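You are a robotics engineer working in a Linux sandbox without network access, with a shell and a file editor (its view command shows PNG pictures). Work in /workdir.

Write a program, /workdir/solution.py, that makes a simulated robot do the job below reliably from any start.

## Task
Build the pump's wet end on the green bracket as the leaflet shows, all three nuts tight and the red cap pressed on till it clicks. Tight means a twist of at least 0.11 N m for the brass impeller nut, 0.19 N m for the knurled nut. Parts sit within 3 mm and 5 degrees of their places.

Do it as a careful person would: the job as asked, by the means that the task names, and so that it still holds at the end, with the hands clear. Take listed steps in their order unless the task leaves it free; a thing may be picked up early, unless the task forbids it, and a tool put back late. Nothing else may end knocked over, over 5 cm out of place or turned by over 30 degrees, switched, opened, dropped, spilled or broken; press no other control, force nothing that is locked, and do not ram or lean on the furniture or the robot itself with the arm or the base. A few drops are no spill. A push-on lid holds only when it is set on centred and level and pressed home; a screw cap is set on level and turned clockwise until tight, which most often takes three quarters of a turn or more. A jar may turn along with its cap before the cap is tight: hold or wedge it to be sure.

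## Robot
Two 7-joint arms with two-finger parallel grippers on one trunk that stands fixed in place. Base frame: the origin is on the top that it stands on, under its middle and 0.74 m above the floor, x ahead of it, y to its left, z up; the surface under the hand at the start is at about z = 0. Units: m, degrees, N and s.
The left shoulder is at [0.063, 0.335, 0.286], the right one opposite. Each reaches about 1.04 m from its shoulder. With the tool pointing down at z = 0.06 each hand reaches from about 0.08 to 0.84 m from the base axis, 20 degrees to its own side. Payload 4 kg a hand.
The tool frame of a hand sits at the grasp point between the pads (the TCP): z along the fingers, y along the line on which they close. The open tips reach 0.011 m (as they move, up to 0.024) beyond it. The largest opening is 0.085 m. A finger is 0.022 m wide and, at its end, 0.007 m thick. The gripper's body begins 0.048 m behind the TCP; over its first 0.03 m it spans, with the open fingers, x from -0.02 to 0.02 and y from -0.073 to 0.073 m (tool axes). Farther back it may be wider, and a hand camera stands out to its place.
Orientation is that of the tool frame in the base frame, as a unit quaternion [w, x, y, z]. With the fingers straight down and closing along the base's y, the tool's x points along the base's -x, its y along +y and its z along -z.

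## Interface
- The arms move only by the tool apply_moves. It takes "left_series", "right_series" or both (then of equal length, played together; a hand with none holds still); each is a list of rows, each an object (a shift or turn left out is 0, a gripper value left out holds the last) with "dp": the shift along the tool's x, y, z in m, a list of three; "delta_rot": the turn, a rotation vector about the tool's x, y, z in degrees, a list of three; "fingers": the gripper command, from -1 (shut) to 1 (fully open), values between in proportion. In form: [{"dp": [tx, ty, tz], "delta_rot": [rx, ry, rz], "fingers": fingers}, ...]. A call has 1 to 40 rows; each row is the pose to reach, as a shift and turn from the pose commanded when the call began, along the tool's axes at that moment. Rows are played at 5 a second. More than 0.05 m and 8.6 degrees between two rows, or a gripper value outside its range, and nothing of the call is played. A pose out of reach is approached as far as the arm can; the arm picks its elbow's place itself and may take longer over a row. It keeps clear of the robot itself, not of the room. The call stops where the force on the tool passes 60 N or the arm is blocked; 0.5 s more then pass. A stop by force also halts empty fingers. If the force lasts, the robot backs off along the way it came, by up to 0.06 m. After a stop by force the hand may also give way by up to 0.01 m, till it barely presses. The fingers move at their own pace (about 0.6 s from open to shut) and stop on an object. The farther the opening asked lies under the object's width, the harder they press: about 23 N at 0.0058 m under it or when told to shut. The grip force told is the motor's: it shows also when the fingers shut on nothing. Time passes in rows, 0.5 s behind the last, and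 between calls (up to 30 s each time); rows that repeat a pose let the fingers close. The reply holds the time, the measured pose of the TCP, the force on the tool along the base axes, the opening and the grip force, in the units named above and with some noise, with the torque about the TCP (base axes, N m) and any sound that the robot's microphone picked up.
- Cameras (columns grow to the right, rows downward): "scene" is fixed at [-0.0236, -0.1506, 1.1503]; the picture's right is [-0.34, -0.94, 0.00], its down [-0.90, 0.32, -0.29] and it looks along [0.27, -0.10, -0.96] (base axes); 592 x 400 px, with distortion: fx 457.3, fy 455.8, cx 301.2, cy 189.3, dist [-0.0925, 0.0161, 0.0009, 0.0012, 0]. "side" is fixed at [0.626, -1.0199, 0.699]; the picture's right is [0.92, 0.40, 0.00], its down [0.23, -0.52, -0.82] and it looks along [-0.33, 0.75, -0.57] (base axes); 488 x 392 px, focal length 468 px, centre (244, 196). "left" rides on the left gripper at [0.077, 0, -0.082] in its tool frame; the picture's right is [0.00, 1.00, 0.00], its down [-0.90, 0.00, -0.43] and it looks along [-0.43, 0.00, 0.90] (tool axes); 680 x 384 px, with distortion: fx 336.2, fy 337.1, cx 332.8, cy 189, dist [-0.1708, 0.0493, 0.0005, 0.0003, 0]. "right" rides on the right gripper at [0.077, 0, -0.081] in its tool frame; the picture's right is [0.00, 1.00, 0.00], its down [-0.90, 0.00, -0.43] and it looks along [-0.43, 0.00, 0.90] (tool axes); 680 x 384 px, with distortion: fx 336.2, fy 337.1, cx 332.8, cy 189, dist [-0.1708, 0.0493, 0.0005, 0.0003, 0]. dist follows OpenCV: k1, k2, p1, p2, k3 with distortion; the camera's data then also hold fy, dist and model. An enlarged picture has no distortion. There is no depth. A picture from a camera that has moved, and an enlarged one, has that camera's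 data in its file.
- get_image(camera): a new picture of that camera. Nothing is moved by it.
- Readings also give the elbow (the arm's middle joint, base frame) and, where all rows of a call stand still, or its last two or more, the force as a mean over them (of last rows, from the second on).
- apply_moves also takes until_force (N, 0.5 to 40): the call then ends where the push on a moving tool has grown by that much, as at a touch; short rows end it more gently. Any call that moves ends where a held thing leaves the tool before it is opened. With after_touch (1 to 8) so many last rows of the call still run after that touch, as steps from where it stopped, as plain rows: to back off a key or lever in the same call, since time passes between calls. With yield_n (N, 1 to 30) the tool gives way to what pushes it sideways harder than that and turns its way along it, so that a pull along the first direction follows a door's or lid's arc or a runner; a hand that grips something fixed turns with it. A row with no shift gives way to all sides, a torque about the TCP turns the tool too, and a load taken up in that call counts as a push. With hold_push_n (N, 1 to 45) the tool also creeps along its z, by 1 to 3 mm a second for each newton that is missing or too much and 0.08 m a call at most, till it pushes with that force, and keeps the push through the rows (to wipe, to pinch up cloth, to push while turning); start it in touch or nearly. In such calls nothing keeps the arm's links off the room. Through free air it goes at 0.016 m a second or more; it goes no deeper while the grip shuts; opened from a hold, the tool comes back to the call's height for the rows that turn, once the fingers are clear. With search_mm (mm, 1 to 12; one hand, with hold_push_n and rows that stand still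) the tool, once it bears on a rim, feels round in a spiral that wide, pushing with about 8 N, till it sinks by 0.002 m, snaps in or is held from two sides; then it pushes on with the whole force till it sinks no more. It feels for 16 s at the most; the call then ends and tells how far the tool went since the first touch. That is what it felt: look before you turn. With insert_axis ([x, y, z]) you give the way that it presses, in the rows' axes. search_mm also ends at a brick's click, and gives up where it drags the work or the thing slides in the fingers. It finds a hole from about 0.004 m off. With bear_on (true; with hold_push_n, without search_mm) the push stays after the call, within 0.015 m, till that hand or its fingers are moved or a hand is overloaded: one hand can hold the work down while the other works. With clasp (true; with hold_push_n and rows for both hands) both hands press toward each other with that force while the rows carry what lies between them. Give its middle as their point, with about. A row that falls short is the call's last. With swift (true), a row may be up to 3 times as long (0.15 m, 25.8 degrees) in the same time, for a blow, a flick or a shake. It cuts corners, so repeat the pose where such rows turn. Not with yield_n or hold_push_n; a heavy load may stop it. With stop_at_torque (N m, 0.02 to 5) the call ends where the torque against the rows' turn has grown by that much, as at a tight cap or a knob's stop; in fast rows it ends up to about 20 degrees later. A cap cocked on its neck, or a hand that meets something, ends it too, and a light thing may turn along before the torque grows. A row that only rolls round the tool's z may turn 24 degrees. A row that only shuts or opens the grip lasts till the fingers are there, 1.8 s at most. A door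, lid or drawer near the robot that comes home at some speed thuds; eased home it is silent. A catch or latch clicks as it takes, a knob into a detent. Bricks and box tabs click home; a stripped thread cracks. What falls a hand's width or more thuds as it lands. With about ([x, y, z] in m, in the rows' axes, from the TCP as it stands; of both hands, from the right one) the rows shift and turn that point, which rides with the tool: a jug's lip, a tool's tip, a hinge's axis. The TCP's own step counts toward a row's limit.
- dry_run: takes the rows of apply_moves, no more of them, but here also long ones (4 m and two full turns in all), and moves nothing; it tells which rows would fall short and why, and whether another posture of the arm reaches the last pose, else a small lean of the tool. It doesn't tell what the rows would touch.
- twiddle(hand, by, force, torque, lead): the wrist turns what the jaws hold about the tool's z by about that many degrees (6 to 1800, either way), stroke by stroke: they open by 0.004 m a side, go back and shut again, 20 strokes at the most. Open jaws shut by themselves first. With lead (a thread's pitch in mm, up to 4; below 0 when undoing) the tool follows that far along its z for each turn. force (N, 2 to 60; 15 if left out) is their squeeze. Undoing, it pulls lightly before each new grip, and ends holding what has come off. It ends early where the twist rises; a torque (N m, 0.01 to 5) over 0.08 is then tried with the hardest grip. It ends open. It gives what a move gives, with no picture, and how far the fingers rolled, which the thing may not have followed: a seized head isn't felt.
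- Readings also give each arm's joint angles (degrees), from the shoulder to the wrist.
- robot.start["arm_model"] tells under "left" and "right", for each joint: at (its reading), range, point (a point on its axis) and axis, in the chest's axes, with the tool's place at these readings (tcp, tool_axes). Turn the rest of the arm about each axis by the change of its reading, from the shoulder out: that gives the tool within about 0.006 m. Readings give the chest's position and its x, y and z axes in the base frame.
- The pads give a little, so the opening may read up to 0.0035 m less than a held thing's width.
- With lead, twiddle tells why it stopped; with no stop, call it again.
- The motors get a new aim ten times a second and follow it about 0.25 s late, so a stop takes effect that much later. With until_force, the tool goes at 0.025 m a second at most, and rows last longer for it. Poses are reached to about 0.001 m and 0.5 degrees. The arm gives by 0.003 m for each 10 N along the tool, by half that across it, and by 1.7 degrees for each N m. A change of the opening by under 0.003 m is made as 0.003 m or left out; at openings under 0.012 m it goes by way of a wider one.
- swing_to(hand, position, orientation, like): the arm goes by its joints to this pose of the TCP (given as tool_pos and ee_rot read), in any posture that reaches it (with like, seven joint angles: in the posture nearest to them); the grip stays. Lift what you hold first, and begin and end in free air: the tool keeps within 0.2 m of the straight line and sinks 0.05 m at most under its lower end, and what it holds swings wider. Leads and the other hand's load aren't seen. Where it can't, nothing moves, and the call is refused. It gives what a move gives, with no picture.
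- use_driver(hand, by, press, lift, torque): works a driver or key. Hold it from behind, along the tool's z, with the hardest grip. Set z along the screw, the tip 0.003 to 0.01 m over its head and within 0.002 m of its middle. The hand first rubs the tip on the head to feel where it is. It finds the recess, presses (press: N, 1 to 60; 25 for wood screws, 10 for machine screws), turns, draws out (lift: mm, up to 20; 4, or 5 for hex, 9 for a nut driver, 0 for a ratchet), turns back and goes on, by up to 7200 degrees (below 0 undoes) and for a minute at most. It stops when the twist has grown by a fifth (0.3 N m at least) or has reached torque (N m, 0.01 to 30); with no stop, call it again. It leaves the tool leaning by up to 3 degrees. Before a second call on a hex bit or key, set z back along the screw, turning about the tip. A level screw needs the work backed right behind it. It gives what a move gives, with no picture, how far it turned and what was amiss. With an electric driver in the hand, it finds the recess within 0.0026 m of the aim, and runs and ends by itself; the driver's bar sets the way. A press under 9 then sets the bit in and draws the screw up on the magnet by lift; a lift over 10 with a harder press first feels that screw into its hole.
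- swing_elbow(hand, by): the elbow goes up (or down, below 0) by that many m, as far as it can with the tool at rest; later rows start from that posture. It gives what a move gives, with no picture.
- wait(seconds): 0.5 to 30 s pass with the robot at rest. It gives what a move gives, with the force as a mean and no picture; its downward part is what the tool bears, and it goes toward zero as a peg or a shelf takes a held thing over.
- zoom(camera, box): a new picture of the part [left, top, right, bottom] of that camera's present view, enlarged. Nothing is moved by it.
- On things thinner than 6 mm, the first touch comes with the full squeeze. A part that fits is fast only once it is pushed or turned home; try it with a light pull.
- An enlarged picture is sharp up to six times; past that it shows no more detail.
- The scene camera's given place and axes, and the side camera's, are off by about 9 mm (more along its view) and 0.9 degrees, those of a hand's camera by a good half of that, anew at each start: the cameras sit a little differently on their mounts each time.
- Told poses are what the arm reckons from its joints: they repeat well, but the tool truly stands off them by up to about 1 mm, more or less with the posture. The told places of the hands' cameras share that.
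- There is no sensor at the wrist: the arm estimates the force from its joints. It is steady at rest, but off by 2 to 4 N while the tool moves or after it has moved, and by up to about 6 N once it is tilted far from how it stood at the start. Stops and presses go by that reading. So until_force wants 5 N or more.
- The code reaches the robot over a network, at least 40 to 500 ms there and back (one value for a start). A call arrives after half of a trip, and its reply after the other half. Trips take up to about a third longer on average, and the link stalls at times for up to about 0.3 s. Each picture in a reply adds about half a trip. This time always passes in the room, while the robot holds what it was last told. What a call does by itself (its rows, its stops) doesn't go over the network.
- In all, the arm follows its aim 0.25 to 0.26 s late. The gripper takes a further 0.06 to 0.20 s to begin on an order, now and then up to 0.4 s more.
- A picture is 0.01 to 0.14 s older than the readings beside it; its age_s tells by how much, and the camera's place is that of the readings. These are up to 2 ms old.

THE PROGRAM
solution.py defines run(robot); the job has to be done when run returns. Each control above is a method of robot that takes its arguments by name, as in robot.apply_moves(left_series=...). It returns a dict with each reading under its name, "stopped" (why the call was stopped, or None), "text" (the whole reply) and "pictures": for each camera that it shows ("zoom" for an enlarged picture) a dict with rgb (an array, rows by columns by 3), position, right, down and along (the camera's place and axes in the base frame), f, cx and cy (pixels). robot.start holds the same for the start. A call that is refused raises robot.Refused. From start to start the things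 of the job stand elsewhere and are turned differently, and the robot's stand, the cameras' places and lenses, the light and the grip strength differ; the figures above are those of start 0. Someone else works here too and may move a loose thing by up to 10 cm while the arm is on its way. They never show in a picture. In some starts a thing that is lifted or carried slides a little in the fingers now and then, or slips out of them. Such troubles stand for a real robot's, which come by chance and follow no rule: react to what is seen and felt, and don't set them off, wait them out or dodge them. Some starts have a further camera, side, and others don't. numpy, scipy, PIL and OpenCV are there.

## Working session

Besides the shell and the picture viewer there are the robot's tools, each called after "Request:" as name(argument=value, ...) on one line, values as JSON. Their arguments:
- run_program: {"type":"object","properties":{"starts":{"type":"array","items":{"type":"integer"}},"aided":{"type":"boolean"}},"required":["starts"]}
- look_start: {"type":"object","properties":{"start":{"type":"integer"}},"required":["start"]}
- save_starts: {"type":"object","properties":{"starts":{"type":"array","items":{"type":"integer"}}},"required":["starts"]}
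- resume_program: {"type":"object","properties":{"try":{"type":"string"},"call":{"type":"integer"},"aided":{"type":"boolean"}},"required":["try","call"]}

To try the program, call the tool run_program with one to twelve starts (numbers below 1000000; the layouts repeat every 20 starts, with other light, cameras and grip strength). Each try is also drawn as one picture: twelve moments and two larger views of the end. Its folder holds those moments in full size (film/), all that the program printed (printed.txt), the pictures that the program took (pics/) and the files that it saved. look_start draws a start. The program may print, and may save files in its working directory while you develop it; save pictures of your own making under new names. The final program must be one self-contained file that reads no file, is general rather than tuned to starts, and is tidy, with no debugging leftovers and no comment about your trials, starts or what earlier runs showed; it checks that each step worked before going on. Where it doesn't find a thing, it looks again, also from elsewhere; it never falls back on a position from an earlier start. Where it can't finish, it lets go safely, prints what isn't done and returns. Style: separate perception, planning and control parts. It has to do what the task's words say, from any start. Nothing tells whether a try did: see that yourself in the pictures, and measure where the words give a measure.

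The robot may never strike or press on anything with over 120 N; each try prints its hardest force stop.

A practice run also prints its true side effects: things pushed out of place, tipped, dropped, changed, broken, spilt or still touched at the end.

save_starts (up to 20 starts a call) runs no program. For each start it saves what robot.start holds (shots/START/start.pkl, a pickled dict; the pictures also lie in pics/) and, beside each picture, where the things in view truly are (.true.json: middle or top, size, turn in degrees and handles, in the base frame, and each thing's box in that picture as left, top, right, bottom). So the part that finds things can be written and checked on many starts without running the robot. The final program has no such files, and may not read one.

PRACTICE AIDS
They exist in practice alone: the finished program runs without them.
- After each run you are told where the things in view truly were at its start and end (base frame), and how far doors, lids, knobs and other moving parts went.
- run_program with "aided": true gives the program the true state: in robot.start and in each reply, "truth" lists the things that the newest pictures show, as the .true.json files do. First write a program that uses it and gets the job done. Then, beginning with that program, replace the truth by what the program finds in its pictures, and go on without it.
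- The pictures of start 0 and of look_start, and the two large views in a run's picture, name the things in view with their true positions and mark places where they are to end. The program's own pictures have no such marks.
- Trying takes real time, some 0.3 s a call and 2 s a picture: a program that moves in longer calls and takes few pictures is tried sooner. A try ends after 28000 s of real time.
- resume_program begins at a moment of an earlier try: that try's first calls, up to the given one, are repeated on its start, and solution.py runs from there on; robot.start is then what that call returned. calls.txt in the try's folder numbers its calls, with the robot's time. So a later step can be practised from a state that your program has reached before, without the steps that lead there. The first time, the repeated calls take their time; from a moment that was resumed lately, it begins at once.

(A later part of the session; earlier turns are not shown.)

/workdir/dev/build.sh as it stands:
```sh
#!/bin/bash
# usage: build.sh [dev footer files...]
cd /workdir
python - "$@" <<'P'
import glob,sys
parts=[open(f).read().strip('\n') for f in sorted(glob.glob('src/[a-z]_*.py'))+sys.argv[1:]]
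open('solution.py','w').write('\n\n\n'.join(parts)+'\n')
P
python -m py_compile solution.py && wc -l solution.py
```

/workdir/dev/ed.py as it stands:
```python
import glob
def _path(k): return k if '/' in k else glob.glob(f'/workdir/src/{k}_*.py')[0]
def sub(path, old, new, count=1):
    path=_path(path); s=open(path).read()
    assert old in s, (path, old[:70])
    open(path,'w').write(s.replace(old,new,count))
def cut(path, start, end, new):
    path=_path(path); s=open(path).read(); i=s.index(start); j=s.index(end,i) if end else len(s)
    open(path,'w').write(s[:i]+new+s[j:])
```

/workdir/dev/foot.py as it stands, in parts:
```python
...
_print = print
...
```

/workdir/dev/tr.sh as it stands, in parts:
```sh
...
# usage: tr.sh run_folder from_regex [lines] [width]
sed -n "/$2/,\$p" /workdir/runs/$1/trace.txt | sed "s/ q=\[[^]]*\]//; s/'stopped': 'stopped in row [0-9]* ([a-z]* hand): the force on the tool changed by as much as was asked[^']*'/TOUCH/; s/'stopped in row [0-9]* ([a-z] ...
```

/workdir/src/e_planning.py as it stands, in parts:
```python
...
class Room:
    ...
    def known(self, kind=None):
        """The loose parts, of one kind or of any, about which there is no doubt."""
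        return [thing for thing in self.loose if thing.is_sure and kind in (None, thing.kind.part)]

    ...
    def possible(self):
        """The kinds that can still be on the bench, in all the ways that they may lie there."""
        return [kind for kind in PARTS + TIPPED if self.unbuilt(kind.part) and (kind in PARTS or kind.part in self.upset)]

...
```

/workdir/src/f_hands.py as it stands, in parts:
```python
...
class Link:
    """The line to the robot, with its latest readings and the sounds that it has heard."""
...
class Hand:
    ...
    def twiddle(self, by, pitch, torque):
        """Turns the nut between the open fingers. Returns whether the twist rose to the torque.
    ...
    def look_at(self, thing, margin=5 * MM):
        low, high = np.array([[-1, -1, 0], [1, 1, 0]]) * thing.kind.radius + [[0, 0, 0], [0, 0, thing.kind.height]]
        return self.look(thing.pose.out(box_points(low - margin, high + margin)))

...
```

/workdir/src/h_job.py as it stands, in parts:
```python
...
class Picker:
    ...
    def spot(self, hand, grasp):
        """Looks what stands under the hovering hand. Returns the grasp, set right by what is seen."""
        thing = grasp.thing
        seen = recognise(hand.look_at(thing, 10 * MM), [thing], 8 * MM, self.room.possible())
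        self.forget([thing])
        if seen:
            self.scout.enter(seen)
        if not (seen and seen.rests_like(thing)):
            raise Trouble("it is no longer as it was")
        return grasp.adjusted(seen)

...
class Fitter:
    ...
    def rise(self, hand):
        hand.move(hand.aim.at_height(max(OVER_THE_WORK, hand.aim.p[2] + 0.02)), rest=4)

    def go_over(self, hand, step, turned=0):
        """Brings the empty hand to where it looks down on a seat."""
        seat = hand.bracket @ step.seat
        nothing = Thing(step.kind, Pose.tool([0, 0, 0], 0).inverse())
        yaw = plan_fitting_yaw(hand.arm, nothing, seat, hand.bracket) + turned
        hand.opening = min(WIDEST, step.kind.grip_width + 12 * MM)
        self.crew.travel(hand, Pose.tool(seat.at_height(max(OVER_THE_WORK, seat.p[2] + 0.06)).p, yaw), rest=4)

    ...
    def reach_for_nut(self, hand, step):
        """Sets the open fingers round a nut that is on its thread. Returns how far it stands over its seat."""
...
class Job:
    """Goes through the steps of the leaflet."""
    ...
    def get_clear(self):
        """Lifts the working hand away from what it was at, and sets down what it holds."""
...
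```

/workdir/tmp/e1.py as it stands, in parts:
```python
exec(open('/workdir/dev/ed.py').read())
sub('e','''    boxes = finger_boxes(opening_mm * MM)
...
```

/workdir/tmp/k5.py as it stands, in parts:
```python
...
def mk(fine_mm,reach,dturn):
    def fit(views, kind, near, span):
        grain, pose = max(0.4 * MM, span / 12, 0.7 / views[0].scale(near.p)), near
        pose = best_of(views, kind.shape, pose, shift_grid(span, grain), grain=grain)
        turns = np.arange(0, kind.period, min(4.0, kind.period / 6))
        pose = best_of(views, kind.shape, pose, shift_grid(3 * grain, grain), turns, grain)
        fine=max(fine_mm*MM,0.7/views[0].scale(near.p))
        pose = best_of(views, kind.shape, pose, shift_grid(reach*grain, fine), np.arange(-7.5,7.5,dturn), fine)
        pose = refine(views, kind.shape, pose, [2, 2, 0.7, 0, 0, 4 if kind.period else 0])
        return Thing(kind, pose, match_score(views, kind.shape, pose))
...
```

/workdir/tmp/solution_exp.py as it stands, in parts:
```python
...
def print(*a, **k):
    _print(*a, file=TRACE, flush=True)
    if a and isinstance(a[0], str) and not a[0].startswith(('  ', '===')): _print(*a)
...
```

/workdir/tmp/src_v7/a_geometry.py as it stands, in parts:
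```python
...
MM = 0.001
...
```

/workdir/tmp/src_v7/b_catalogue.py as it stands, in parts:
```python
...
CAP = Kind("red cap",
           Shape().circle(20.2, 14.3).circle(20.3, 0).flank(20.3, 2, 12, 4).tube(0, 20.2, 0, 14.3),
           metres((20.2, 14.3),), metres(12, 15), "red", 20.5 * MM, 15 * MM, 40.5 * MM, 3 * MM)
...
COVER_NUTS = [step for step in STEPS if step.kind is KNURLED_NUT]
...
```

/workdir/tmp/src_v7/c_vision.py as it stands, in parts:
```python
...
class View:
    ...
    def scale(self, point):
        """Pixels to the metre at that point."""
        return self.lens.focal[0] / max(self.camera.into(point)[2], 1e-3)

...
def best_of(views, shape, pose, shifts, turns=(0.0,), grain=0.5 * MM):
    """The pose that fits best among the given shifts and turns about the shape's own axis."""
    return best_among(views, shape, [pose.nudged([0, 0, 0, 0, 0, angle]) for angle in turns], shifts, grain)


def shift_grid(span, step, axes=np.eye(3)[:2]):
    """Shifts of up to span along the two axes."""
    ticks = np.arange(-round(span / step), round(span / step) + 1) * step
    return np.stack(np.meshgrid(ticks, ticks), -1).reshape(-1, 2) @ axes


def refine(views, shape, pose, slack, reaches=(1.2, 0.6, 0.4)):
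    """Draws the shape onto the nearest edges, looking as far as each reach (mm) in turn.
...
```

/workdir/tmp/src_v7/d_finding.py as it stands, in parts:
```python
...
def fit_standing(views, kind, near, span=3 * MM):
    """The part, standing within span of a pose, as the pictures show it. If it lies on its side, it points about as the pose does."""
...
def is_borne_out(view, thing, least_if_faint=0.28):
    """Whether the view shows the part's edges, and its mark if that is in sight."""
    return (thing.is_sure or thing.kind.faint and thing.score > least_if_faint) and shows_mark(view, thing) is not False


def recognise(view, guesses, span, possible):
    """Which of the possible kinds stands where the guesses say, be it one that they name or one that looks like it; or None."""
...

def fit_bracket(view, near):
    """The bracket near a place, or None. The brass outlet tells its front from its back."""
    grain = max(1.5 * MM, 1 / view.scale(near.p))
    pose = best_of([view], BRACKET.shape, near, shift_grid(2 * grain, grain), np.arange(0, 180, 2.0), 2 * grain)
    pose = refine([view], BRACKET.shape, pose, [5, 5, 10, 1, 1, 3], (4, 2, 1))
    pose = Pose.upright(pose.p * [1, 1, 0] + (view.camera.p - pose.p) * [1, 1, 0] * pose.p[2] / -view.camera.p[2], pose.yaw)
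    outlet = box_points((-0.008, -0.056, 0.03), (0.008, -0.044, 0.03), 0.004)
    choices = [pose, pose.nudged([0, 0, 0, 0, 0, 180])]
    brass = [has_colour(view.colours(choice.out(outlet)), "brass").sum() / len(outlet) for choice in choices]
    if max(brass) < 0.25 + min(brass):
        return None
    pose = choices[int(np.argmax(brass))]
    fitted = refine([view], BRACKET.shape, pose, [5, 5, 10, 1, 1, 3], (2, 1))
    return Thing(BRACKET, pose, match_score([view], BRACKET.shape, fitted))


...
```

```bash
cd /workdir && cat > tmp/e2.py <<'E'
exec(open('/workdir/dev/ed.py').read())
sub('d','''            pose = best_of(views, kind.shape, pose, shift_grid(3 * grain, grain), turns, grain)
    pose = refine(views, kind.shape, pose, [2, 2, 0.7''','''            pose = best_of(views, kind.shape, pose, shift_grid(3 * grain, grain), turns, grain)
            pose = best_of(views, kind.shape, pose, shift_grid(2 * grain, finest), np.arange(-7.5, 7.5, 2.5), finest)
    pose = refine(views, kind.shape, pose, [2, 2, 0.7''')
sub('d','''    grain, pose = max(0.4 * MM, span / 12, 0.7 / views[0].scale(near.p)), near
''','''    finest = max(0.4 * MM, 0.7 / views[0].scale(near.p))
    grain, pose = max(finest, span / 12), near
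''')
sub('d','''def fit_bracket(view, near):''','''def make_out(view, known):
    """A faint part right where it is known to stand, though it may hardly show in the hand's shadow; or None."""
    seen = fit_standing([view], known.kind, known.pose)
    return seen if known.kind.faint and known.is_sure and is_borne_out(view, seen, 0.16) else None


def fit_bracket(view, near):''')
sub('h','''        seen = recognise(hand.look_at(thing, 10 * MM), [thing], 8 * MM, self.room.possible())
''','''        view = hand.look_at(thing, 10 * MM)
        seen = recognise(view, [thing], 8 * MM, self.room.possible()) or make_out(view, thing)
''')
E
python tmp/e2.py
cat > tmp/chk.py <<'E'
# dev only: before the cap goes on, see whether the cover's nuts are still tight
_do2 = Job.do
def do2(self, step):
    if step.kind is CAP:
        hand, out = self.crew.active, []
        for nut in COVER_NUTS[::-1]:
            try:
                self.fitter.go_over(hand, nut); self.fitter.reach_for_nut(hand, nut)
                rolled = []
                c = Link.call
                def spy(s, name, **a):
                    r = c(s, name, **a)
                    if name == 'twiddle': rolled.append(r.get('fingers rolled'))
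                    return r
                Link.call = spy
                try: ok = hand.twiddle(60, 1.0, 0.2)
                finally: Link.call = c
                out.append((ok, rolled)); self.fitter.rise(hand)
            except Trouble as t: out.append(str(t)); self.get_clear()
        _print('recheck', out)
    _do2(self, step)
Job.do = do2
E
dev/build.sh dev/dbg.py dev/foot.py tmp/chk.py
```

```text
2589 solution.py
```

Request:
run_program(starts=[130,122,124,126,127,131,135,137], aided=true)

```text
start 130: the program ran to its end; ended at 1552 s after 598 calls; force stops 0; side effects: none; picture: runs/043_start130/film.png
truly, at the start (base frame, m): ceramic seal ring middle [0.415, 0.143, 0.005], turned 41.0 degrees; spring seal middle [0.06, 0.07, 0.008], turned -20.0 degrees; steel seal chamber middle [0.404, -0.166, 0.014], turned 40.0 degrees; impeller middle [0.301, 0.112, 0.011], turned -37.0 degrees; impeller middle [0.169, 0.008, 0.011], turned -166.0 degrees; impeller middle [0.259, -0.096, 0.011], turned 19.0 degrees; diffuser ring middle [0.444, -0.075, 0.013], turned -88.0 degrees; diffuser ring middle [0.673, -0.025, 0.013], turned -78.0 degrees; inlet cover middle [0.768, 0.114, 0.027], turned -39.0 degrees; brass impeller nut middle [0.741, -0.079, 0.008], turned 153.0 degrees; knurled nut middle [0.522, 0.154, 0.009], turned -173.0 degrees; knurled nut middle [0.603, -0.031, 0.009], turned -100.0 degrees; red dust cap middle [0.622, -0.168, 0.008], turned -14.0 degrees; leaflet middle [0.431, 0.307, 0.133], turned -4.0 degrees
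truly, at the end (base frame, m): ceramic seal ring middle [0.4, 0.02, 0.038], turned 38.0 degrees; spring seal middle [0.4, 0.02, 0.051], turned -84.0 degrees; steel seal chamber middle [0.4, 0.02, 0.048], turned 54.0 degrees; impeller middle [0.4, 0.02, 0.114], turned 177.0 degrees; impeller middle [0.4, 0.02, 0.07], turned 178.0 degrees; impeller middle [0.4, 0.02, 0.092], turned -123.0 degrees; diffuser ring middle [0.401, 0.02, 0.093], turned 0.0 degrees; diffuser ring middle [0.4, 0.02, 0.071], turned -79.0 degrees; inlet cover middle [0.4, 0.02, 0.129], turned 179.0 degrees; brass impeller nut middle [0.4, 0.02, 0.133], turned -166.0 degrees; knurled nut middle [0.348, 0.02, 0.126], turned 139.0 degrees; knurled nut middle [0.452, 0.02, 0.127], turned 145.0 degrees; red dust cap middle [0.4, 0.02, 0.152], turned -19.0 degrees; leaflet middle [0.431, 0.307, 0.133], turned -4.0 degrees
Trouble with the spring seal: it is no longer as it was.
Trouble with the spring seal: there is no clear way.
recheck [(True, [0.0]), (True, [1.0])]
The wet end is built.
real 1015 cpu 54

start 122: the program ran to its end; ended at 1316 s after 507 calls; force stops 0; side effects: none; picture: runs/043_start122/film.png
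truly, at the start (base frame, m): ceramic seal ring middle [0.25, 0.269, 0.005], turned 149.0 degrees; spring seal middle [0.275, 0.184, 0.008], turned -57.0 degrees; steel seal chamber middle [0.163, 0.213, 0.014], turned 46.0 degrees; impeller middle [0.392, 0.12, 0.011], turned -76.0 degrees; impeller middle [0.092, 0.087, 0.011], turned -62.0 degrees; impeller middle [0.235, 0.448, 0.011], turned 100.0 degrees; diffuser ring middle [0.134, -0.138, 0.013], turned -46.0 degrees; diffuser ring middle [0.247, -0.279, 0.013], turned 88.0 degrees; inlet cover middle [0.376, -0.258, 0.027], turned -32.0 degrees; brass impeller nut middle [0.191, -0.064, 0.008], turned 176.0 degrees; knurled nut middle [0.343, -0.061, 0.009], turned -71.0 degrees; knurled nut middle [0.369, -0.38, 0.009], turned -41.0 degrees; red dust cap middle [0.252, -0.148, 0.008], turned 70.0 degrees; leaflet middle [0.574, -0.03, 0.133], turned -88.0 degrees; shaft seal carton middle [0.59, -0.47, 0.045], turned -97.0 degrees
truly, at the end (base frame, m): ceramic seal ring middle [0.27, 0.05, 0.038], turned -111.0 degrees; spring seal middle [0.27, 0.05, 0.051], turned -59.0 degrees; steel seal chamber middle [0.27, 0.05, 0.048], turned 50.0 degrees; impeller middle [0.27, 0.05, 0.07], turned -90.0 degrees; impeller middle [0.27, 0.05, 0.092], turned -91.0 degrees; impeller middle [0.27, 0.05, 0.114], turned -30.0 degrees; diffuser ring middle [0.27, 0.05, 0.071], turned -142.0 degrees; diffuser ring middle [0.27, 0.05, 0.093], turned 83.0 degrees; inlet cover middle [0.27, 0.05, 0.129], turned -91.0 degrees; brass impeller nut middle [0.27, 0.05, 0.134], turned -44.0 degrees; knurled nut middle [0.27, -0.002, 0.127], turned -125.0 degrees; knurled nut middle [0.27, 0.102, 0.126], turned 45.0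 degrees; red dust cap middle [0.27, 0.05, 0.152], turned 94.0 degrees; leaflet middle [0.574, -0.03, 0.133], turned -88.0 degrees
Trouble with the ceramic seal ring: it is no longer as it was.
recheck [(True, [1.0]), (True, [2.0])]
The wet end is built.
real 901 cpu 43

start 124: the program ran to its end; ended at 1514 s after 622 calls; force stops 0; side effects: none; picture: runs/043_start124/film.png
truly, at the start (base frame, m): ceramic seal ring middle [0.392, 0.352, 0.005], turned 25.0 degrees; spring seal middle [0.324, 0.45, 0.008], turned 96.0 degrees; steel seal chamber middle [0.451, 0.277, 0.014], turned 22.0 degrees; impeller middle [0.473, 0.083, 0.011], turned -172.0 degrees; impeller middle [0.438, 0.532, 0.011], turned -170.0 degrees; impeller middle [0.199, 0.384, 0.011], turned 50.0 degrees; diffuser ring middle [0.456, -0.203, 0.013], turned 32.0 degrees; diffuser ring middle [0.118, -0.062, 0.013], turned -129.0 degrees; inlet cover middle [0.332, 0.029, 0.027], turned 171.0 degrees; brass impeller nut middle [0.212, 0.057, 0.008], turned 63.0 degrees; knurled nut middle [0.45, 0.167, 0.009], turned 14.0 degrees; knurled nut middle [0.256, -0.195, 0.009], turned -138.0 degrees; red dust cap middle [0.201, 0.297, 0.008], turned -97.0 degrees; leaflet middle [0.624, 0.274, 0.133], turned -89.0 degrees
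truly, at the end (base frame, m): ceramic seal ring middle [0.32, 0.2, 0.038], turned -3.0 degrees; spring seal middle [0.32, 0.2, 0.051], turned -11.0 degrees; steel seal chamber middle [0.319, 0.2, 0.048], turned 112.0 degrees; impeller middle [0.32, 0.2, 0.092], turned -90.0 degrees; impeller middle [0.32, 0.2, 0.07], turned 29.0 degrees; impeller middle [0.32, 0.2, 0.114], turned -30.0 degrees; diffuser ring middle [0.319, 0.201, 0.07], turned 132.0 degrees; diffuser ring middle [0.32, 0.2, 0.092], turned -164.0 degrees; inlet cover middle [0.32, 0.201, 0.129], turned 89.0 degrees; brass impeller nut middle [0.32, 0.2, 0.134], turned 123.0 degrees; knurled nut middle [0.32, 0.148, 0.127], turned -178.0 degrees; knurled nut middle [0.32, 0.252, 0.126], turned -99.0 degrees; red dust cap middle [0.32, 0.201, 0.152], turned -158.0 degrees; leaflet middle [0.624, 0.274, 0.133], turned -89.0 degrees
Trouble with the brass nut: it lies askew in the fingers.
Trouble with the knurled nut: the knurled nut left the fingers.
Trouble with the knurled nut: it is no longer as it was.
Trouble with the knurled nut: the knurled nut left the fingers.
recheck [(True, [2.0]), (True, [2.0])]
The wet end is built.
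real 1120 cpu 62

start 126: the program ran to its end; ended at 1374 s after 543 calls; force stops 0; side effects: none; picture: runs/043_start126/film.png
truly, at the start (base frame, m): ceramic seal ring middle [0.27, 0.202, 0.005], turned 166.0 degrees; spring seal middle [0.166, 0.151, 0.008], turned -1.0 degrees; steel seal chamber middle [0.212, 0.093, 0.014], turned -43.0 degrees; impeller middle [0.23, -0.026, 0.011], turned -64.0 degrees; impeller middle [0.052, -0.09, 0.011], turned 121.0 degrees; impeller middle [0.304, 0.007, 0.011], turned 142.0 degrees; diffuser ring middle [0.204, -0.187, 0.013], turned 86.0 degrees; diffuser ring middle [0.469, -0.054, 0.013], turned 78.0 degrees; inlet cover middle [0.692, -0.293, 0.027], turned -19.0 degrees; brass impeller nut middle [0.566, -0.308, 0.008], turned 133.0 degrees; knurled nut middle [0.536, -0.128, 0.009], turned 20.0 degrees; knurled nut middle [0.54, -0.42, 0.009], turned 62.0 degrees; red dust cap middle [0.483, -0.254, 0.008], turned 164.0 degrees; leaflet middle [0.579, 0.084, 0.133], turned -45.0 degrees
truly, at the end (base frame, m): ceramic seal ring middle [0.368, -0.127, 0.038], turned -164.0 degrees; spring seal middle [0.368, -0.128, 0.051], turned 9.0 degrees; steel seal chamber middle [0.368, -0.128, 0.048], turned 47.0 degrees; impeller middle [0.368, -0.127, 0.07], turned -107.0 degrees; impeller middle [0.368, -0.127, 0.114], turned 133.0 degrees; impeller middle [0.368, -0.127, 0.092], turned 133.0 degrees; diffuser ring middle [0.368, -0.127, 0.092], turned 91.0 degrees; diffuser ring middle [0.368, -0.128, 0.07], turned 44.0 degrees; inlet cover middle [0.368, -0.127, 0.129], turned 135.0 degrees; brass impeller nut middle [0.368, -0.127, 0.133], turned -121.0 degrees; knurled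 nut middle [0.331, -0.09, 0.126], turned 63.0 degrees; knurled nut middle [0.404, -0.164, 0.127], turned -142.0 degrees; red dust cap middle [0.368, -0.127, 0.152], turned -115.0 degrees; leaflet middle [0.579, 0.084, 0.133], turned -45.0 degrees
Trouble with the impeller: it is no longer as it was.
recheck [(True, [2.0]), (True, [22.0])]
The wet end is built.
real 970 cpu 57

start 127: the program ran to its end; ended at 1353 s after 568 calls; force stops 0; side effects: none; picture: runs/043_start127/film.png
truly, at the start (base frame, m): ceramic seal ring middle [0.219, 0.173, 0.005], turned -39.0 degrees; spring seal middle [0.283, 0.228, 0.008], turned -140.0 degrees; steel seal chamber middle [0.173, 0.36, 0.014], turned 2.0 degrees; impeller middle [0.393, 0.288, 0.011], turned -95.0 degrees; impeller middle [0.32, 0.453, 0.011], turned -164.0 degrees; impeller middle [0.458, 0.217, 0.011], turned 151.0 degrees; diffuser ring middle [0.217, -0.032, 0.013], turned -48.0 degrees; diffuser ring middle [0.291, -0.36, 0.013], turned -8.0 degrees; inlet cover middle [0.358, -0.167, 0.027], turned -47.0 degrees; brass impeller nut middle [0.179, 0.119, 0.008], turned 91.0 degrees; knurled nut middle [0.131, -0.23, 0.009], turned -5.0 degrees; knurled nut middle [0.374, -0.279, 0.009], turned -49.0 degrees; red dust cap middle [0.449, -0.025, 0.008], turned -162.0 degrees; leaflet middle [0.626, 0.125, 0.133], turned -89.0 degrees; diffuser carton middle [0.64, 0.63, 0.06], turned -86.0 degrees
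truly, at the end (base frame, m): ceramic seal ring middle [0.32, 0.1, 0.038], turned 8.0 degrees; spring seal middle [0.32, 0.1, 0.051], turned -141.0 degrees; steel seal chamber middle [0.32, 0.1, 0.048], turned 16.0 degrees; impeller middle [0.32, 0.1, 0.07], turned -150.0 degrees; impeller middle [0.32, 0.1, 0.114], turned 89.0 degrees; impeller middle [0.32, 0.1, 0.092], turned 149.0 degrees; diffuser ring middle [0.32, 0.1, 0.071], turned -58.0 degrees; diffuser ring middle [0.32, 0.101, 0.093], turned 25.0 degrees; inlet cover middle [0.32, 0.101, 0.129], turned -90.0 degrees; brass impeller nut middle [0.32, 0.1, 0.134], turned 68.0 degrees; knurled nut middle [0.32, 0.152, 0.126], turned -139.0 degrees; knurled nut middle [0.32, 0.048, 0.127], turned -160.0 degrees; red dust cap middle [0.32, 0.1, 0.153], turned -164.0 degrees
Trouble with the impeller: the impeller left the fingers.
recheck [(True, [22.0]), (True, [2.0])]
The wet end is built.
real 935 cpu 57

start 131: the program ran to its end; ended at 1502 s after 597 calls; force stops 0; side effects: none; picture: runs/043_start131/film.png
truly, at the start (base frame, m): ceramic seal ring middle [0.077, 0.157, 0.005], turned 49.0 degrees; spring seal middle [0.172, 0.232, 0.008], turned 122.0 degrees; steel seal chamber middle [-0.065, 0.231, 0.014], turned 109.0 degrees; impeller middle [0.341, 0.022, 0.011], turned 159.0 degrees; impeller middle [0.315, 0.108, 0.011], turned -57.0 degrees; impeller middle [0.033, -0.107, 0.011], turned -72.0 degrees; diffuser ring middle [0.176, -0.09, 0.013], turned -151.0 degrees; diffuser ring middle [0.372, -0.386, 0.013], turned -152.0 degrees; inlet cover middle [0.414, -0.144, 0.027], turned -66.0 degrees; brass impeller nut middle [0.085, 0.107, 0.008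], turned 101.0 degrees; knurled nut middle [0.287, -0.252, 0.009], turned -106.0 degrees; knurled nut middle [0.574, -0.069, 0.009], turned 130.0 degrees; red dust cap middle [0.57, -0.318, 0.008], turned 59.0 degrees; leaflet middle [0.462, 0.216, 0.133], turned -47.0 degrees
truly, at the end (base frame, m): ceramic seal ring middle [0.227, 0.014, 0.038], turned -139.0 degrees; spring seal middle [0.227, 0.014, 0.051], turned 78.0 degrees; steel seal chamber middle [0.227, 0.014, 0.048], turned 139.0 degrees; impeller middle [0.226, 0.014, 0.092], turned -165.0 degrees; impeller middle [0.226, 0.014, 0.07], turned -105.0 degrees; impeller middle [0.227, 0.014, 0.114], turned -106.0 degrees; diffuser ring middle [0.226, 0.014, 0.093], turned 124.0 degrees; diffuser ring middle [0.226, 0.014, 0.071], turned -12.0 degrees; inlet cover middle [0.225, 0.014, 0.129], turned -45.0 degrees; brass impeller nut middle [0.226, 0.014, 0.134], turned -111.0 degrees; knurled nut middle [0.263, -0.023, 0.127], turned 100.0 degrees; knurled nut middle [0.189, 0.051, 0.126], turned 90.0 degrees; red dust cap middle [0.225, 0.014, 0.152], turned 124.0 degrees; leaflet middle [0.462, 0.216, 0.133], turned -47.0 degrees
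recheck [(True, [1.0]), (True, [2.0])]
The wet end is built.
real 1013 cpu 71

start 135: the program ran to its end; ended at 1406 s after 630 calls; force stops 0; side effects: none; picture: runs/043_start135/film.png
truly, at the start (base frame, m): ceramic seal ring middle [0.16, 0.061, 0.005], turned 127.0 degrees; spring seal middle [0.107, -0.123, 0.008], turned 54.0 degrees; steel seal chamber middle [0.235, -0.049, 0.014], turned 60.0 degrees; impeller middle [0.636, -0.179, 0.011], turned -142.0 degrees; impeller middle [0.443, 0.029, 0.011], turned 45.0 degrees; impeller middle [0.315, -0.098, 0.011], turned -155.0 degrees; diffuser ring middle [0.351, -0.351, 0.013], turned -51.0 degrees; diffuser ring middle [0.612, -0.282, 0.013], turned -139.0 degrees; inlet cover middle [0.748, -0.423, 0.027], turned -145.0 degrees; brass impeller nut middle [0.365, -0.032, 0.008], turned 86.0 degrees; knurled nut middle [0.632, -0.361, 0.009], turned -33.0 degrees; knurled nut middle [0.526, -0.457, 0.009], turned 45.0 degrees; red dust cap middle [0.557, -0.095, 0.008], turned 24.0 degrees; leaflet middle [0.672, 0.006, 0.133], turned -46.0 degrees
truly, at the end (base frame, m): ceramic seal ring middle [0.439, -0.198, 0.038], turned 84.0 degrees; spring seal middle [0.439, -0.198, 0.051], turned 19.0 degrees; steel seal chamber middle [0.439, -0.198, 0.048], turned -75.0 degrees; impeller middle [0.438, -0.198, 0.114], turned -46.0 degrees; impeller middle [0.438, -0.198, 0.07], turned 75.0 degrees; impeller middle [0.439, -0.198, 0.092], turned 15.0 degrees; diffuser ring middle [0.439, -0.198, 0.092], turned -89.0 degrees; diffuser ring middle [0.439, -0.198, 0.07], turned -115.0 degrees; inlet cover middle [0.439, -0.198, 0.129], turned 135.0 degrees; brass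 impeller nut middle [0.438, -0.198, 0.134], turned 142.0 degrees; knurled nut middle [0.475, -0.235, 0.127], turned 159.0 degrees; knurled nut middle [0.402, -0.161, 0.126], turned 164.0 degrees; red dust cap middle [0.438, -0.198, 0.152], turned 144.0 degrees
Trouble with the spring seal: it is no longer as it was.
Trouble with the inlet cover: the inlet cover left the fingers.
Trouble with the knurled nut: the knurled nut left the fingers.
recheck [(True, [2.0]), (True, [2.0])]
The wet end is built.
real 980 cpu 70

start 137: the program ran to its end; ended at 1501 s after 559 calls; force stops 0; side effects: none; picture: runs/043_start137/film.png
truly, at the start (base frame, m): ceramic seal ring middle [0.668, 0.202, 0.005], turned -155.0 degrees; spring seal middle [0.371, 0.251, 0.008], turned 116.0 degrees; steel seal chamber middle [0.486, 0.406, 0.014], turned 50.0 degrees; impeller middle [0.544, 0.13, 0.011], turned 136.0 degrees; impeller middle [0.169, 0.138, 0.011], turned -120.0 degrees; impeller middle [0.436, 0.169, 0.011], turned 132.0 degrees; diffuser ring middle [0.124, -0.063, 0.013], turned -139.0 degrees; diffuser ring middle [0.42, -0.008, 0.013], turned -84.0 degrees; inlet cover middle [-0.072, -0.15, 0.027], turned -45.0 degrees; brass impeller nut middle [0.323, 0.172, 0.008], turned -68.0 degrees; knurled nut middle [0.155, -0.27, 0.009], turned -162.0 degrees; knurled nut middle [0.161, -0.133, 0.009], turned 154.0 degrees; red dust cap middle [0.262, 0.276, 0.008], turned 160.0 degrees; leaflet middle [0.564, -0.109, 0.133], turned -135.0 degrees
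truly, at the end (base frame, m): ceramic seal ring middle [0.297, 0.057, 0.038], turned 135.0 degrees; spring seal middle [0.297, 0.056, 0.051], turned 15.0 degrees; steel seal chamber middle [0.297, 0.057, 0.048], turned 109.0 degrees; impeller middle [0.297, 0.056, 0.092], turned 162.0 degrees; impeller middle [0.297, 0.056, 0.114], turned -78.0 degrees; impeller middle [0.297, 0.057, 0.07], turned 163.0 degrees; diffuser ring middle [0.297, 0.057, 0.092], turned -54.0 degrees; diffuser ring middle [0.297, 0.057, 0.07], turned -44.0 degrees; inlet cover middle [0.297, 0.057, 0.129], turned 45.0 degrees; brass impeller nut middle [0.297, 0.057, 0.133], turned -14.0 degrees; knurled nut middle [0.334, 0.093, 0.126], turned -4.0 degrees; knurled nut middle [0.26, 0.02, 0.127], turned -72.0 degrees; red dust cap middle [0.297, 0.057, 0.152], turned 133.0 degrees
Trouble with the brass nut: it turns too hard, or the strokes slip, at about 0.11 N m.
recheck [(True, [1.0]), (True, [17.0])]
The wet end is built.
real 1043 cpu 41
```

```bash
cd /workdir && for s in 126 127 137; do echo == $s; grep -a "twidd\|recheck" runs/043_start$s/trace.txt | tail -9 | sed -e 's/F=.*q=\[[^]]*\]//' -e "s/'force': 15, //" -e "s/the twist at the wrist rose to the torque asked for/ROSE/" | cut -c1-230; done
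```

```text
== 126
  #457 t=1112.3 twidd r n=0 {'by': 791.02, 'torque': 0.22, 'lead': 1.0} p=[331.2, -90.7, 152.5] yaw=73.7  {'fingers rolled': 791.0, 'strokes': 5}
  #467 t=1164.4 twidd r n=0 {'by': 531.55, 'torque': 0.22, 'lead': 1.0} p=[330.4, -90.1, 151.7] yaw=122.4  {'stopped': 'ROSE', 'fingers rolled': 396.0, 'strokes': 4}
  #469 t=1183.2 twidd r n=0 {'by': 60.0, 'torque': 0.32, 'lead': 1.0} p=[330.9, -90.6, 151.8] yaw=177.0  {'fingers rolled': 60.0, 'strokes': 2}
  #471 t=1198.1 twidd r n=0 {'by': 60.0, 'torque': 0.22, 'lead': 1.0} p=[330.5, -91.3, 151.5] yaw=-137.1  {'stopped': 'ROSE', 'fingers rolled': 12.0, 'strokes': 2}
  #480 t=1231.2 twidd r n=0 {'by': 360.0, 'torque': 0.22, 'lead': 1.0} p=[404.1, -164.1, 151.6] yaw=177.7  {'stopped': 'ROSE', 'fingers rolled': 152.0, 'strokes': 3}
  #482 t=1248.3 twidd r n=0 {'by': 60.0, 'torque': 0.32, 'lead': 1.0} p=[404.0, -164.6, 151.4] yaw=-159.8  {'fingers rolled': 60.0, 'strokes': 2}
  #484 t=1263.8 twidd r n=0 {'by': 60.0, 'torque': 0.22, 'lead': 1.0} p=[404.5, -164.3, 151.4] yaw=-123.5  {'stopped': 'ROSE', 'fingers rolled': 22.0, 'strokes': 2}
  #494 t=1290.2 twidd r n=0 {'by': 60.0, 'torque': 0.2, 'lead': 1.0} p=[330.8, -90.7, 151.4] yaw=-115.5  {'stopped': 'ROSE', 'fingers rolled': 2.0, 'strokes': 2}
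  #503 t=1317.3 twidd r n=0 {'by': 60.0, 'torque': 0.2, 'lead': 1.0} p=[404.8, -163.9, 151.8] yaw=-160.4  {'stopped': 'ROSE', 'fingers rolled': 22.0, 'strokes': 2}
== 127
  #483 t=1057.1 twidd r n=0 {'by': 900.0, 'torque': 0.22, 'lead': 1.0} p=[319.6, 151.8, 151.9] yaw=150.5  {'fingers rolled': 900.0, 'strokes': 6}
  #490 t=1103.4 twidd r n=0 {'by': 509.23, 'torque': 0.22, 'lead': 1.0} p=[319.9, 151.7, 152.3] yaw=-178.7  {'fingers rolled': 509.0, 'strokes': 4}
  #499 t=1175.4 twidd r n=0 {'by': 900.0, 'torque': 0.22, 'lead': 1.0} p=[318.8, 151.8, 150.8] yaw=-177.3  {'stopped': 'ROSE', 'fingers rolled': 683.0, 'strokes': 6}
  #501 t=1191.8 twidd r n=0 {'by': 60.0, 'torque': 0.32, 'lead': 1.0} p=[318.9, 151.7, 151.0] yaw=-126.9  {'stopped': 'ROSE', 'fingers rolled': 32.0, 'strokes': 2}
  #511 t=1227.3 twidd r n=0 {'by': 540.45, 'torque': 0.22, 'lead': 1.0} p=[319.1, 48.1, 150.9] yaw=109.6  {'stopped': 'ROSE', 'fingers rolled': 248.0, 'strokes': 3}
  #514 t=1242.0 twidd r n=0 {'by': 60.0, 'torque': 0.32, 'lead': 1.0} p=[319.4, 48.1, 151.0] yaw=-130.2  {'fingers rolled': 60.0, 'strokes': 1}
  #516 t=1256.2 twidd r n=0 {'by': 60.0, 'torque': 0.22, 'lead': 1.0} p=[319.4, 48.3, 150.6] yaw=-75.4  {'stopped': 'ROSE', 'fingers rolled': 2.0, 'strokes': 2}
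  #526 t=1281.0 twidd r n=0 {'by': 60.0, 'torque': 0.2, 'lead': 1.0} p=[319.3, 151.8, 151.6] yaw=-86.6  {'stopped': 'ROSE', 'fingers rolled': 22.0, 'strokes': 2}
  #535 t=1306.4 twidd r n=0 {'by': 60.0, 'torque': 0.2, 'lead': 1.0} p=[319.3, 47.5, 152.9] yaw=-105.8  {'stopped': 'ROSE', 'fingers rolled': 2.0, 'strokes': 2}
== 137
  #470 t=1165.2 twidd l n=0 {'by': 900.0, 'torque': 0.22, 'lead': 1.0} p=[333.9, 92.6, 152.1] yaw=52.9  {'fingers rolled': 900.0, 'strokes': 6}
  #478 t=1240.4 twidd l n=0 {'by': 855.87, 'torque': 0.22, 'lead': 1.0} p=[333.8, 92.6, 152.0] yaw=97.2  {'fingers rolled': 856.0, 'strokes': 6}
  #486 t=1277.1 twidd l n=0 {'by': 360.0, 'torque': 0.22, 'lead': 1.0} p=[334.1, 92.7, 150.6] yaw=34.7  {'fingers rolled': 360.0, 'strokes': 3}
  #493 t=1300.8 twidd l n=0 {'by': 360.0, 'torque': 0.22, 'lead': 1.0} p=[334.5, 93.0, 152.2] yaw=-158.2  {'stopped': 'ROSE', 'fingers rolled': 2.0, 'strokes': 2}
  #495 t=1316.0 twidd l n=0 {'by': 60.0, 'torque': 0.32, 'lead': 1.0} p=[334.0, 92.4, 152.1] yaw=118.3  {'stopped': 'ROSE', 'fingers rolled': 12.0, 'strokes': 2}
  #504 t=1368.4 twidd l n=0 {'by': 542.22, 'torque': 0.22, 'lead': 1.0} p=[260.5, 19.1, 151.4] yaw=-43.4  {'stopped': 'ROSE', 'fingers rolled': 341.0, 'strokes': 5}
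  #507 t=1387.8 twidd l n=0 {'by': 60.0, 'torque': 0.32, 'lead': 1.0} p=[260.6, 18.7, 151.0] yaw=127.4  {'stopped': 'ROSE', 'fingers rolled': 2.0, 'strokes': 2}
  #518 t=1417.1 twidd l n=0 {'by': 60.0, 'torque': 0.2, 'lead': 1.0} p=[334.6, 92.7, 152.0] yaw=154.7  {'stopped': 'ROSE', 'fingers rolled': 1.0, 'strokes': 2}
  #528 t=1446.0 twidd l n=0 {'by': 60.0, 'torque': 0.2, 'lead': 1.0} p=[260.5, 18.8, 152.4] yaw=126.5  {'stopped': 'ROSE', 'fingers rolled': 17.0, 'strokes': 2}
```

```bash
cd /workdir && sed -n '478,503p' runs/043_start126/calls.txt | cut -c1-120; cat > solution.py <<'E'
import numpy as np
def run(robot):
    def turn():
        r = robot.get_image(camera='right'); T = r['truth']; T = T['things'] if isinstance(T, dict) else T
        s = robot.get_image(camera='scene')['truth']; T = T + (s['things'] if isinstance(s, dict) else s)
        return sorted({(tuple(np.round(np.array(t['centre']) * 1e3, 1).tolist()), t.get('turn'), t.get('tilt')) for t in T if 'knurl' in t['name'] or 'cover' in t['name']})
    print(turn())
    for tq in (0.2, 0.2, 0.2, 0.25, 0.32, 0.32, 0.2):
        r = robot.twiddle(hand='right', by=60.0, force=15, torque=tq, lead=1.0)
        print(tq, r['stopped'], r.get('fingers rolled'), r['right_joint angles'][6], turn())
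        if abs(r['right_joint angles'][6]) > 110:
            s = np.sign(r['right_joint angles'][6])
            robot.apply_moves(right_series=[{'delta_rot': [0, 0, -20.0 * i]} for i in range(1, 7)])
E
```

```text
478 1208.8 s apply_moves
479 1210.1 s apply_moves
480 1231.2 s twiddle
481 1233.8 s apply_moves
482 1248.3 s twiddle
483 1251.0 s apply_moves
484 1263.8 s twiddle
485 1265.5 s apply_moves
486 1265.6 s zoom
487 1270.3 s apply_moves
488 1271.6 s apply_moves
489 1271.8 s zoom
490 1272.8 s apply_moves
491 1274.8 s apply_moves
492 1276.0 s apply_moves
493 1278.7 s apply_moves
494 1290.2 s twiddle
495 1291.9 s apply_moves
496 1295.8 s apply_moves
497 1297.1 s apply_moves
498 1297.2 s zoom
499 1298.3 s apply_moves
500 1300.3 s apply_moves
501 1301.5 s apply_moves
502 1304.2 s apply_moves
503 1317.3 s twiddle
```

Request:
resume_program(try="runs/043_start126", call=502, aided=true)

```text
start 126: the program ran to its end; ended at 1393 s after 24 calls; force stops 0; side effects: none; picture: runs/044_start126/film.png
truly, at the start (base frame, m): ceramic seal ring middle [0.27, 0.202, 0.005], turned 166.0 degrees; spring seal middle [0.166, 0.151, 0.008], turned -1.0 degrees; steel seal chamber middle [0.212, 0.093, 0.014], turned -43.0 degrees; impeller middle [0.23, -0.026, 0.011], turned -64.0 degrees; impeller middle [0.052, -0.09, 0.011], turned 121.0 degrees; impeller middle [0.304, 0.007, 0.011], turned 142.0 degrees; diffuser ring middle [0.204, -0.187, 0.013], turned 86.0 degrees; diffuser ring middle [0.469, -0.054, 0.013], turned 78.0 degrees; inlet cover middle [0.692, -0.293, 0.027], turned -19.0 degrees; brass impeller nut middle [0.566, -0.308, 0.008], turned 133.0 degrees; knurled nut middle [0.536, -0.128, 0.009], turned 20.0 degrees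; knurled nut middle [0.54, -0.42, 0.009], turned 62.0 degrees; red dust cap middle [0.483, -0.254, 0.008], turned 164.0 degrees; leaflet middle [0.579, 0.084, 0.133], turned -45.0 degrees
truly, at the end (base frame, m): ceramic seal ring middle [0.368, -0.127, 0.038], turned -164.0 degrees; spring seal middle [0.368, -0.128, 0.051], turned 9.0 degrees; steel seal chamber middle [0.368, -0.128, 0.048], turned 47.0 degrees; impeller middle [0.368, -0.127, 0.07], turned -107.0 degrees; impeller middle [0.368, -0.127, 0.114], turned 133.0 degrees; impeller middle [0.368, -0.127, 0.092], turned 133.0 degrees; diffuser ring middle [0.368, -0.128, 0.092], turned 91.0 degrees; diffuser ring middle [0.368, -0.128, 0.07], turned 44.0 degrees; inlet cover middle [0.368, -0.127, 0.129], turned 135.0 degrees; brass impeller nut middle [0.368, -0.127, 0.133], turned -121.0 degrees; knurled nut middle [0.331, -0.09, 0.126], turned 63.0 degrees; knurled nut middle [0.404, -0.164, 0.127], turned -147.0 degrees; red dust cap middle [0.483, -0.254, 0.008], turned 164.0 degrees; leaflet middle [0.579, 0.084, 0.133], turned -45.0 degrees
[((331.0, -90.0, 126.0), None, 0), ((368.0, -127.0, 129.0), None, 0), ((404.0, -164.0, 127.0), None, 0)]
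0.2 the twist at the wrist rose to the torque asked for 22.0 -1.7 [((331.0, -90.0, 126.0), None, 0), ((368.0, -127.0, 129.0), None, 0), ((404.0, -164.0, 127.0), None, 0)]
0.2 the twist at the wrist rose to the torque asked for 2.0 -2.7 [((331.0, -90.0, 126.0), None, 0), ((368.0, -127.0, 129.0), None, 0), ((404.0, -164.0, 127.0), None, 0)]
0.2 the twist at the wrist rose to the torque asked for 0.0 -2.9 [((331.0, -90.0, 126.0), None, 0), ((368.0, -127.0, 129.0), None, 0), ((404.0, -164.0, 127.0), None, 0)]
0.25 the twist at the wrist rose to the torque asked for 1.0 -4.9 [((331.0, -90.0, 126.0), None, 0), ((368.0, -127.0, 129.0), None, 0), ((404.0, -164.0, 127.0), None, 0)]
0.32 None 60.0 -61.9 [((331.0, -90.0, 126.0), None, 0), ((368.0, -127.0, 129.0), None, 0), ((404.0, -164.0, 127.0), None, 0)]
0.32 None 60.0 -118.2 [((331.0, -90.0, 126.0), None, 0), ((368.0, -127.0, 129.0), None, 0), ((404.0, -164.0, 127.0), None, 0)]
0.2 the twist at the wrist rose to the torque asked for 2.0 -48.9 [((331.0, -90.0, 126.0), None, 0), ((368.0, -127.0, 129.0), None, 0), ((404.0, -164.0, 127.0), None, 0)]
```

```bash
cd /workdir && cat > solution.py <<'E'
import numpy as np
def run(robot):
    T = robot.get_image(camera='right')['truth']; T = T['things'] if isinstance(T, dict) else T
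    print([t for t in T if 'knurl' in t['name']][0])
E
```

```text
(no output)
```

Request:
resume_program(try="runs/043_start126", call=502, aided=true)

```text
start 126: the program ran to its end; ended at 1305 s after 1 calls; force stops 0; side effects: none; picture: runs/045_start126/film.png
truly, at the start (base frame, m): ceramic seal ring middle [0.27, 0.202, 0.005], turned 166.0 degrees; spring seal middle [0.166, 0.151, 0.008], turned -1.0 degrees; steel seal chamber middle [0.212, 0.093, 0.014], turned -43.0 degrees; impeller middle [0.23, -0.026, 0.011], turned -64.0 degrees; impeller middle [0.052, -0.09, 0.011], turned 121.0 degrees; impeller middle [0.304, 0.007, 0.011], turned 142.0 degrees; diffuser ring middle [0.204, -0.187, 0.013], turned 86.0 degrees; diffuser ring middle [0.469, -0.054, 0.013], turned 78.0 degrees; inlet cover middle [0.692, -0.293, 0.027], turned -19.0 degrees; brass impeller nut middle [0.566, -0.308, 0.008], turned 133.0 degrees; knurled nut middle [0.536, -0.128, 0.009], turned 20.0 degrees; knurled nut middle [0.54, -0.42, 0.009], turned 62.0 degrees; red dust cap middle [0.483, -0.254, 0.008], turned 164.0 degrees; leaflet middle [0.579, 0.084, 0.133], turned -45.0 degrees
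truly, at the end (base frame, m): steel seal chamber middle [0.368, -0.128, 0.048], turned 47.0 degrees; diffuser ring middle [0.368, -0.127, 0.092], turned 91.0 degrees; diffuser ring middle [0.368, -0.128, 0.07], turned 44.0 degrees; inlet cover middle [0.368, -0.127, 0.129], turned 135.0 degrees; brass impeller nut middle [0.368, -0.127, 0.133], turned -121.0 degrees; knurled nut middle [0.331, -0.09, 0.126], turned 63.0 degrees; knurled nut middle [0.404, -0.164, 0.127], turned -141.0 degrees; red dust cap middle [0.483, -0.254, 0.008], turned 164.0 degrees; leaflet middle [0.579, 0.084, 0.133], turned -45.0 degrees
{'name': 'knurled nut', 'centre': [0.331, -0.09, 0.126], 'size': [0.024, 0.025, 0.017], 'yaw': 63.0, 'tilt': 0, 'foot_top_z': [0.118, 0.135]}
```

```bash
cd /workdir && cat > solution.py <<'E'
import numpy as np
def run(robot):
    def turn():
        T = robot.get_image(camera='right')['truth']; T = T['things'] if isinstance(T, dict) else T
        return sorted((t['centre'][0], t['yaw']) for t in T if 'knurl' in t['name'])
    print(turn())
    for tq in (0.1, 0.1, 0.13, 0.16, 0.19, 0.19, 0.22, 0.22, 0.25, 0.28, 0.32, 0.32, 0.32):
        r = robot.twiddle(hand='right', by=200.0 if tq == 0.1 else 60.0, force=15, torque=tq, lead=1.0)
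        print(tq, (r['stopped'] or '')[:30], r.get('fingers rolled'), turn())
        q = r['right_joint angles'][6]
        if q < -20:
            robot.apply_moves(right_series=[{'delta_rot': [0, 0, -20.0 * i]} for i in range(1, 4 if q > -90 else 7)])
E
```

```text
(no output)
```

Request:
resume_program(try="runs/043_start126", call=479, aided=true)

```text
start 126: the program ran to its end; ended at 1379 s after 32 calls; force stops 0; side effects: none; picture: runs/046_start126/film.png
truly, at the start (base frame, m): ceramic seal ring middle [0.27, 0.202, 0.005], turned 166.0 degrees; spring seal middle [0.166, 0.151, 0.008], turned -1.0 degrees; steel seal chamber middle [0.212, 0.093, 0.014], turned -43.0 degrees; impeller middle [0.23, -0.026, 0.011], turned -64.0 degrees; impeller middle [0.052, -0.09, 0.011], turned 121.0 degrees; impeller middle [0.304, 0.007, 0.011], turned 142.0 degrees; diffuser ring middle [0.204, -0.187, 0.013], turned 86.0 degrees; diffuser ring middle [0.469, -0.054, 0.013], turned 78.0 degrees; inlet cover middle [0.692, -0.293, 0.027], turned -19.0 degrees; brass impeller nut middle [0.566, -0.308, 0.008], turned 133.0 degrees; knurled nut middle [0.536, -0.128, 0.009], turned 20.0 degrees; knurled nut middle [0.54, -0.42, 0.009], turned 62.0 degrees; red dust cap middle [0.483, -0.254, 0.008], turned 164.0 degrees; leaflet middle [0.579, 0.084, 0.133], turned -45.0 degrees
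truly, at the end (base frame, m): ceramic seal ring middle [0.368, -0.127, 0.038], turned -164.0 degrees; spring seal middle [0.368, -0.128, 0.051], turned 9.0 degrees; steel seal chamber middle [0.368, -0.128, 0.048], turned 47.0 degrees; impeller middle [0.368, -0.127, 0.07], turned -107.0 degrees; impeller middle [0.368, -0.127, 0.114], turned 133.0 degrees; impeller middle [0.368, -0.127, 0.092], turned 133.0 degrees; diffuser ring middle [0.367, -0.128, 0.092], turned 91.0 degrees; diffuser ring middle [0.368, -0.128, 0.07], turned 44.0 degrees; inlet cover middle [0.368, -0.127, 0.129], turned 135.0 degrees; brass impeller nut middle [0.368, -0.127, 0.133], turned -121.0 degrees; knurled nut middle [0.331, -0.09, 0.126], turned 63.0 degrees; knurled nut middle [0.404, -0.164, 0.127], turned -145.0 degrees; red dust cap middle [0.483, -0.254, 0.008], turned 164.0 degrees; leaflet middle [0.579, 0.084, 0.133], turned -45.0 degrees
[(0.331, 63.0), (0.404, 37.0)]
0.1 the twist at the wrist rose to 2.0 [(0.331, 63.0), (0.404, 16.0)]
0.1 the twist at the wrist rose to 18.0 [(0.331, 63.0), (0.404, 8.0)]
0.13 the twist at the wrist rose to 27.0 [(0.331, 63.0), (0.404, -33.0)]
0.16 the twist at the wrist rose to 27.0 [(0.331, 63.0), (0.404, -70.0)]
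0.19 the twist at the wrist rose to 22.0 [(0.331, 63.0), (0.404, -81.0)]
0.19 the twist at the wrist rose to 1.0 [(0.331, 63.0), (0.404, -87.0)]
0.22 the twist at the wrist rose to 2.0 [(0.331, 63.0), (0.404, -103.0)]
0.22 the twist at the wrist rose to 22.0 [(0.331, 63.0), (0.404, -108.0)]
0.25 the twist at the wrist rose to 2.0 [(0.331, 63.0), (0.404, -115.0)]
0.28  60.0 [(0.331, 63.0), (0.404, -133.0)]
0.32 the twist at the wrist rose to 12.0 [(0.331, 63.0), (0.404, -142.0)]
0.32  60.0 [(0.331, 63.0), (0.404, -144.0)]
0.32  60.0 [(0.331, 63.0), (0.404, -145.0)]
```

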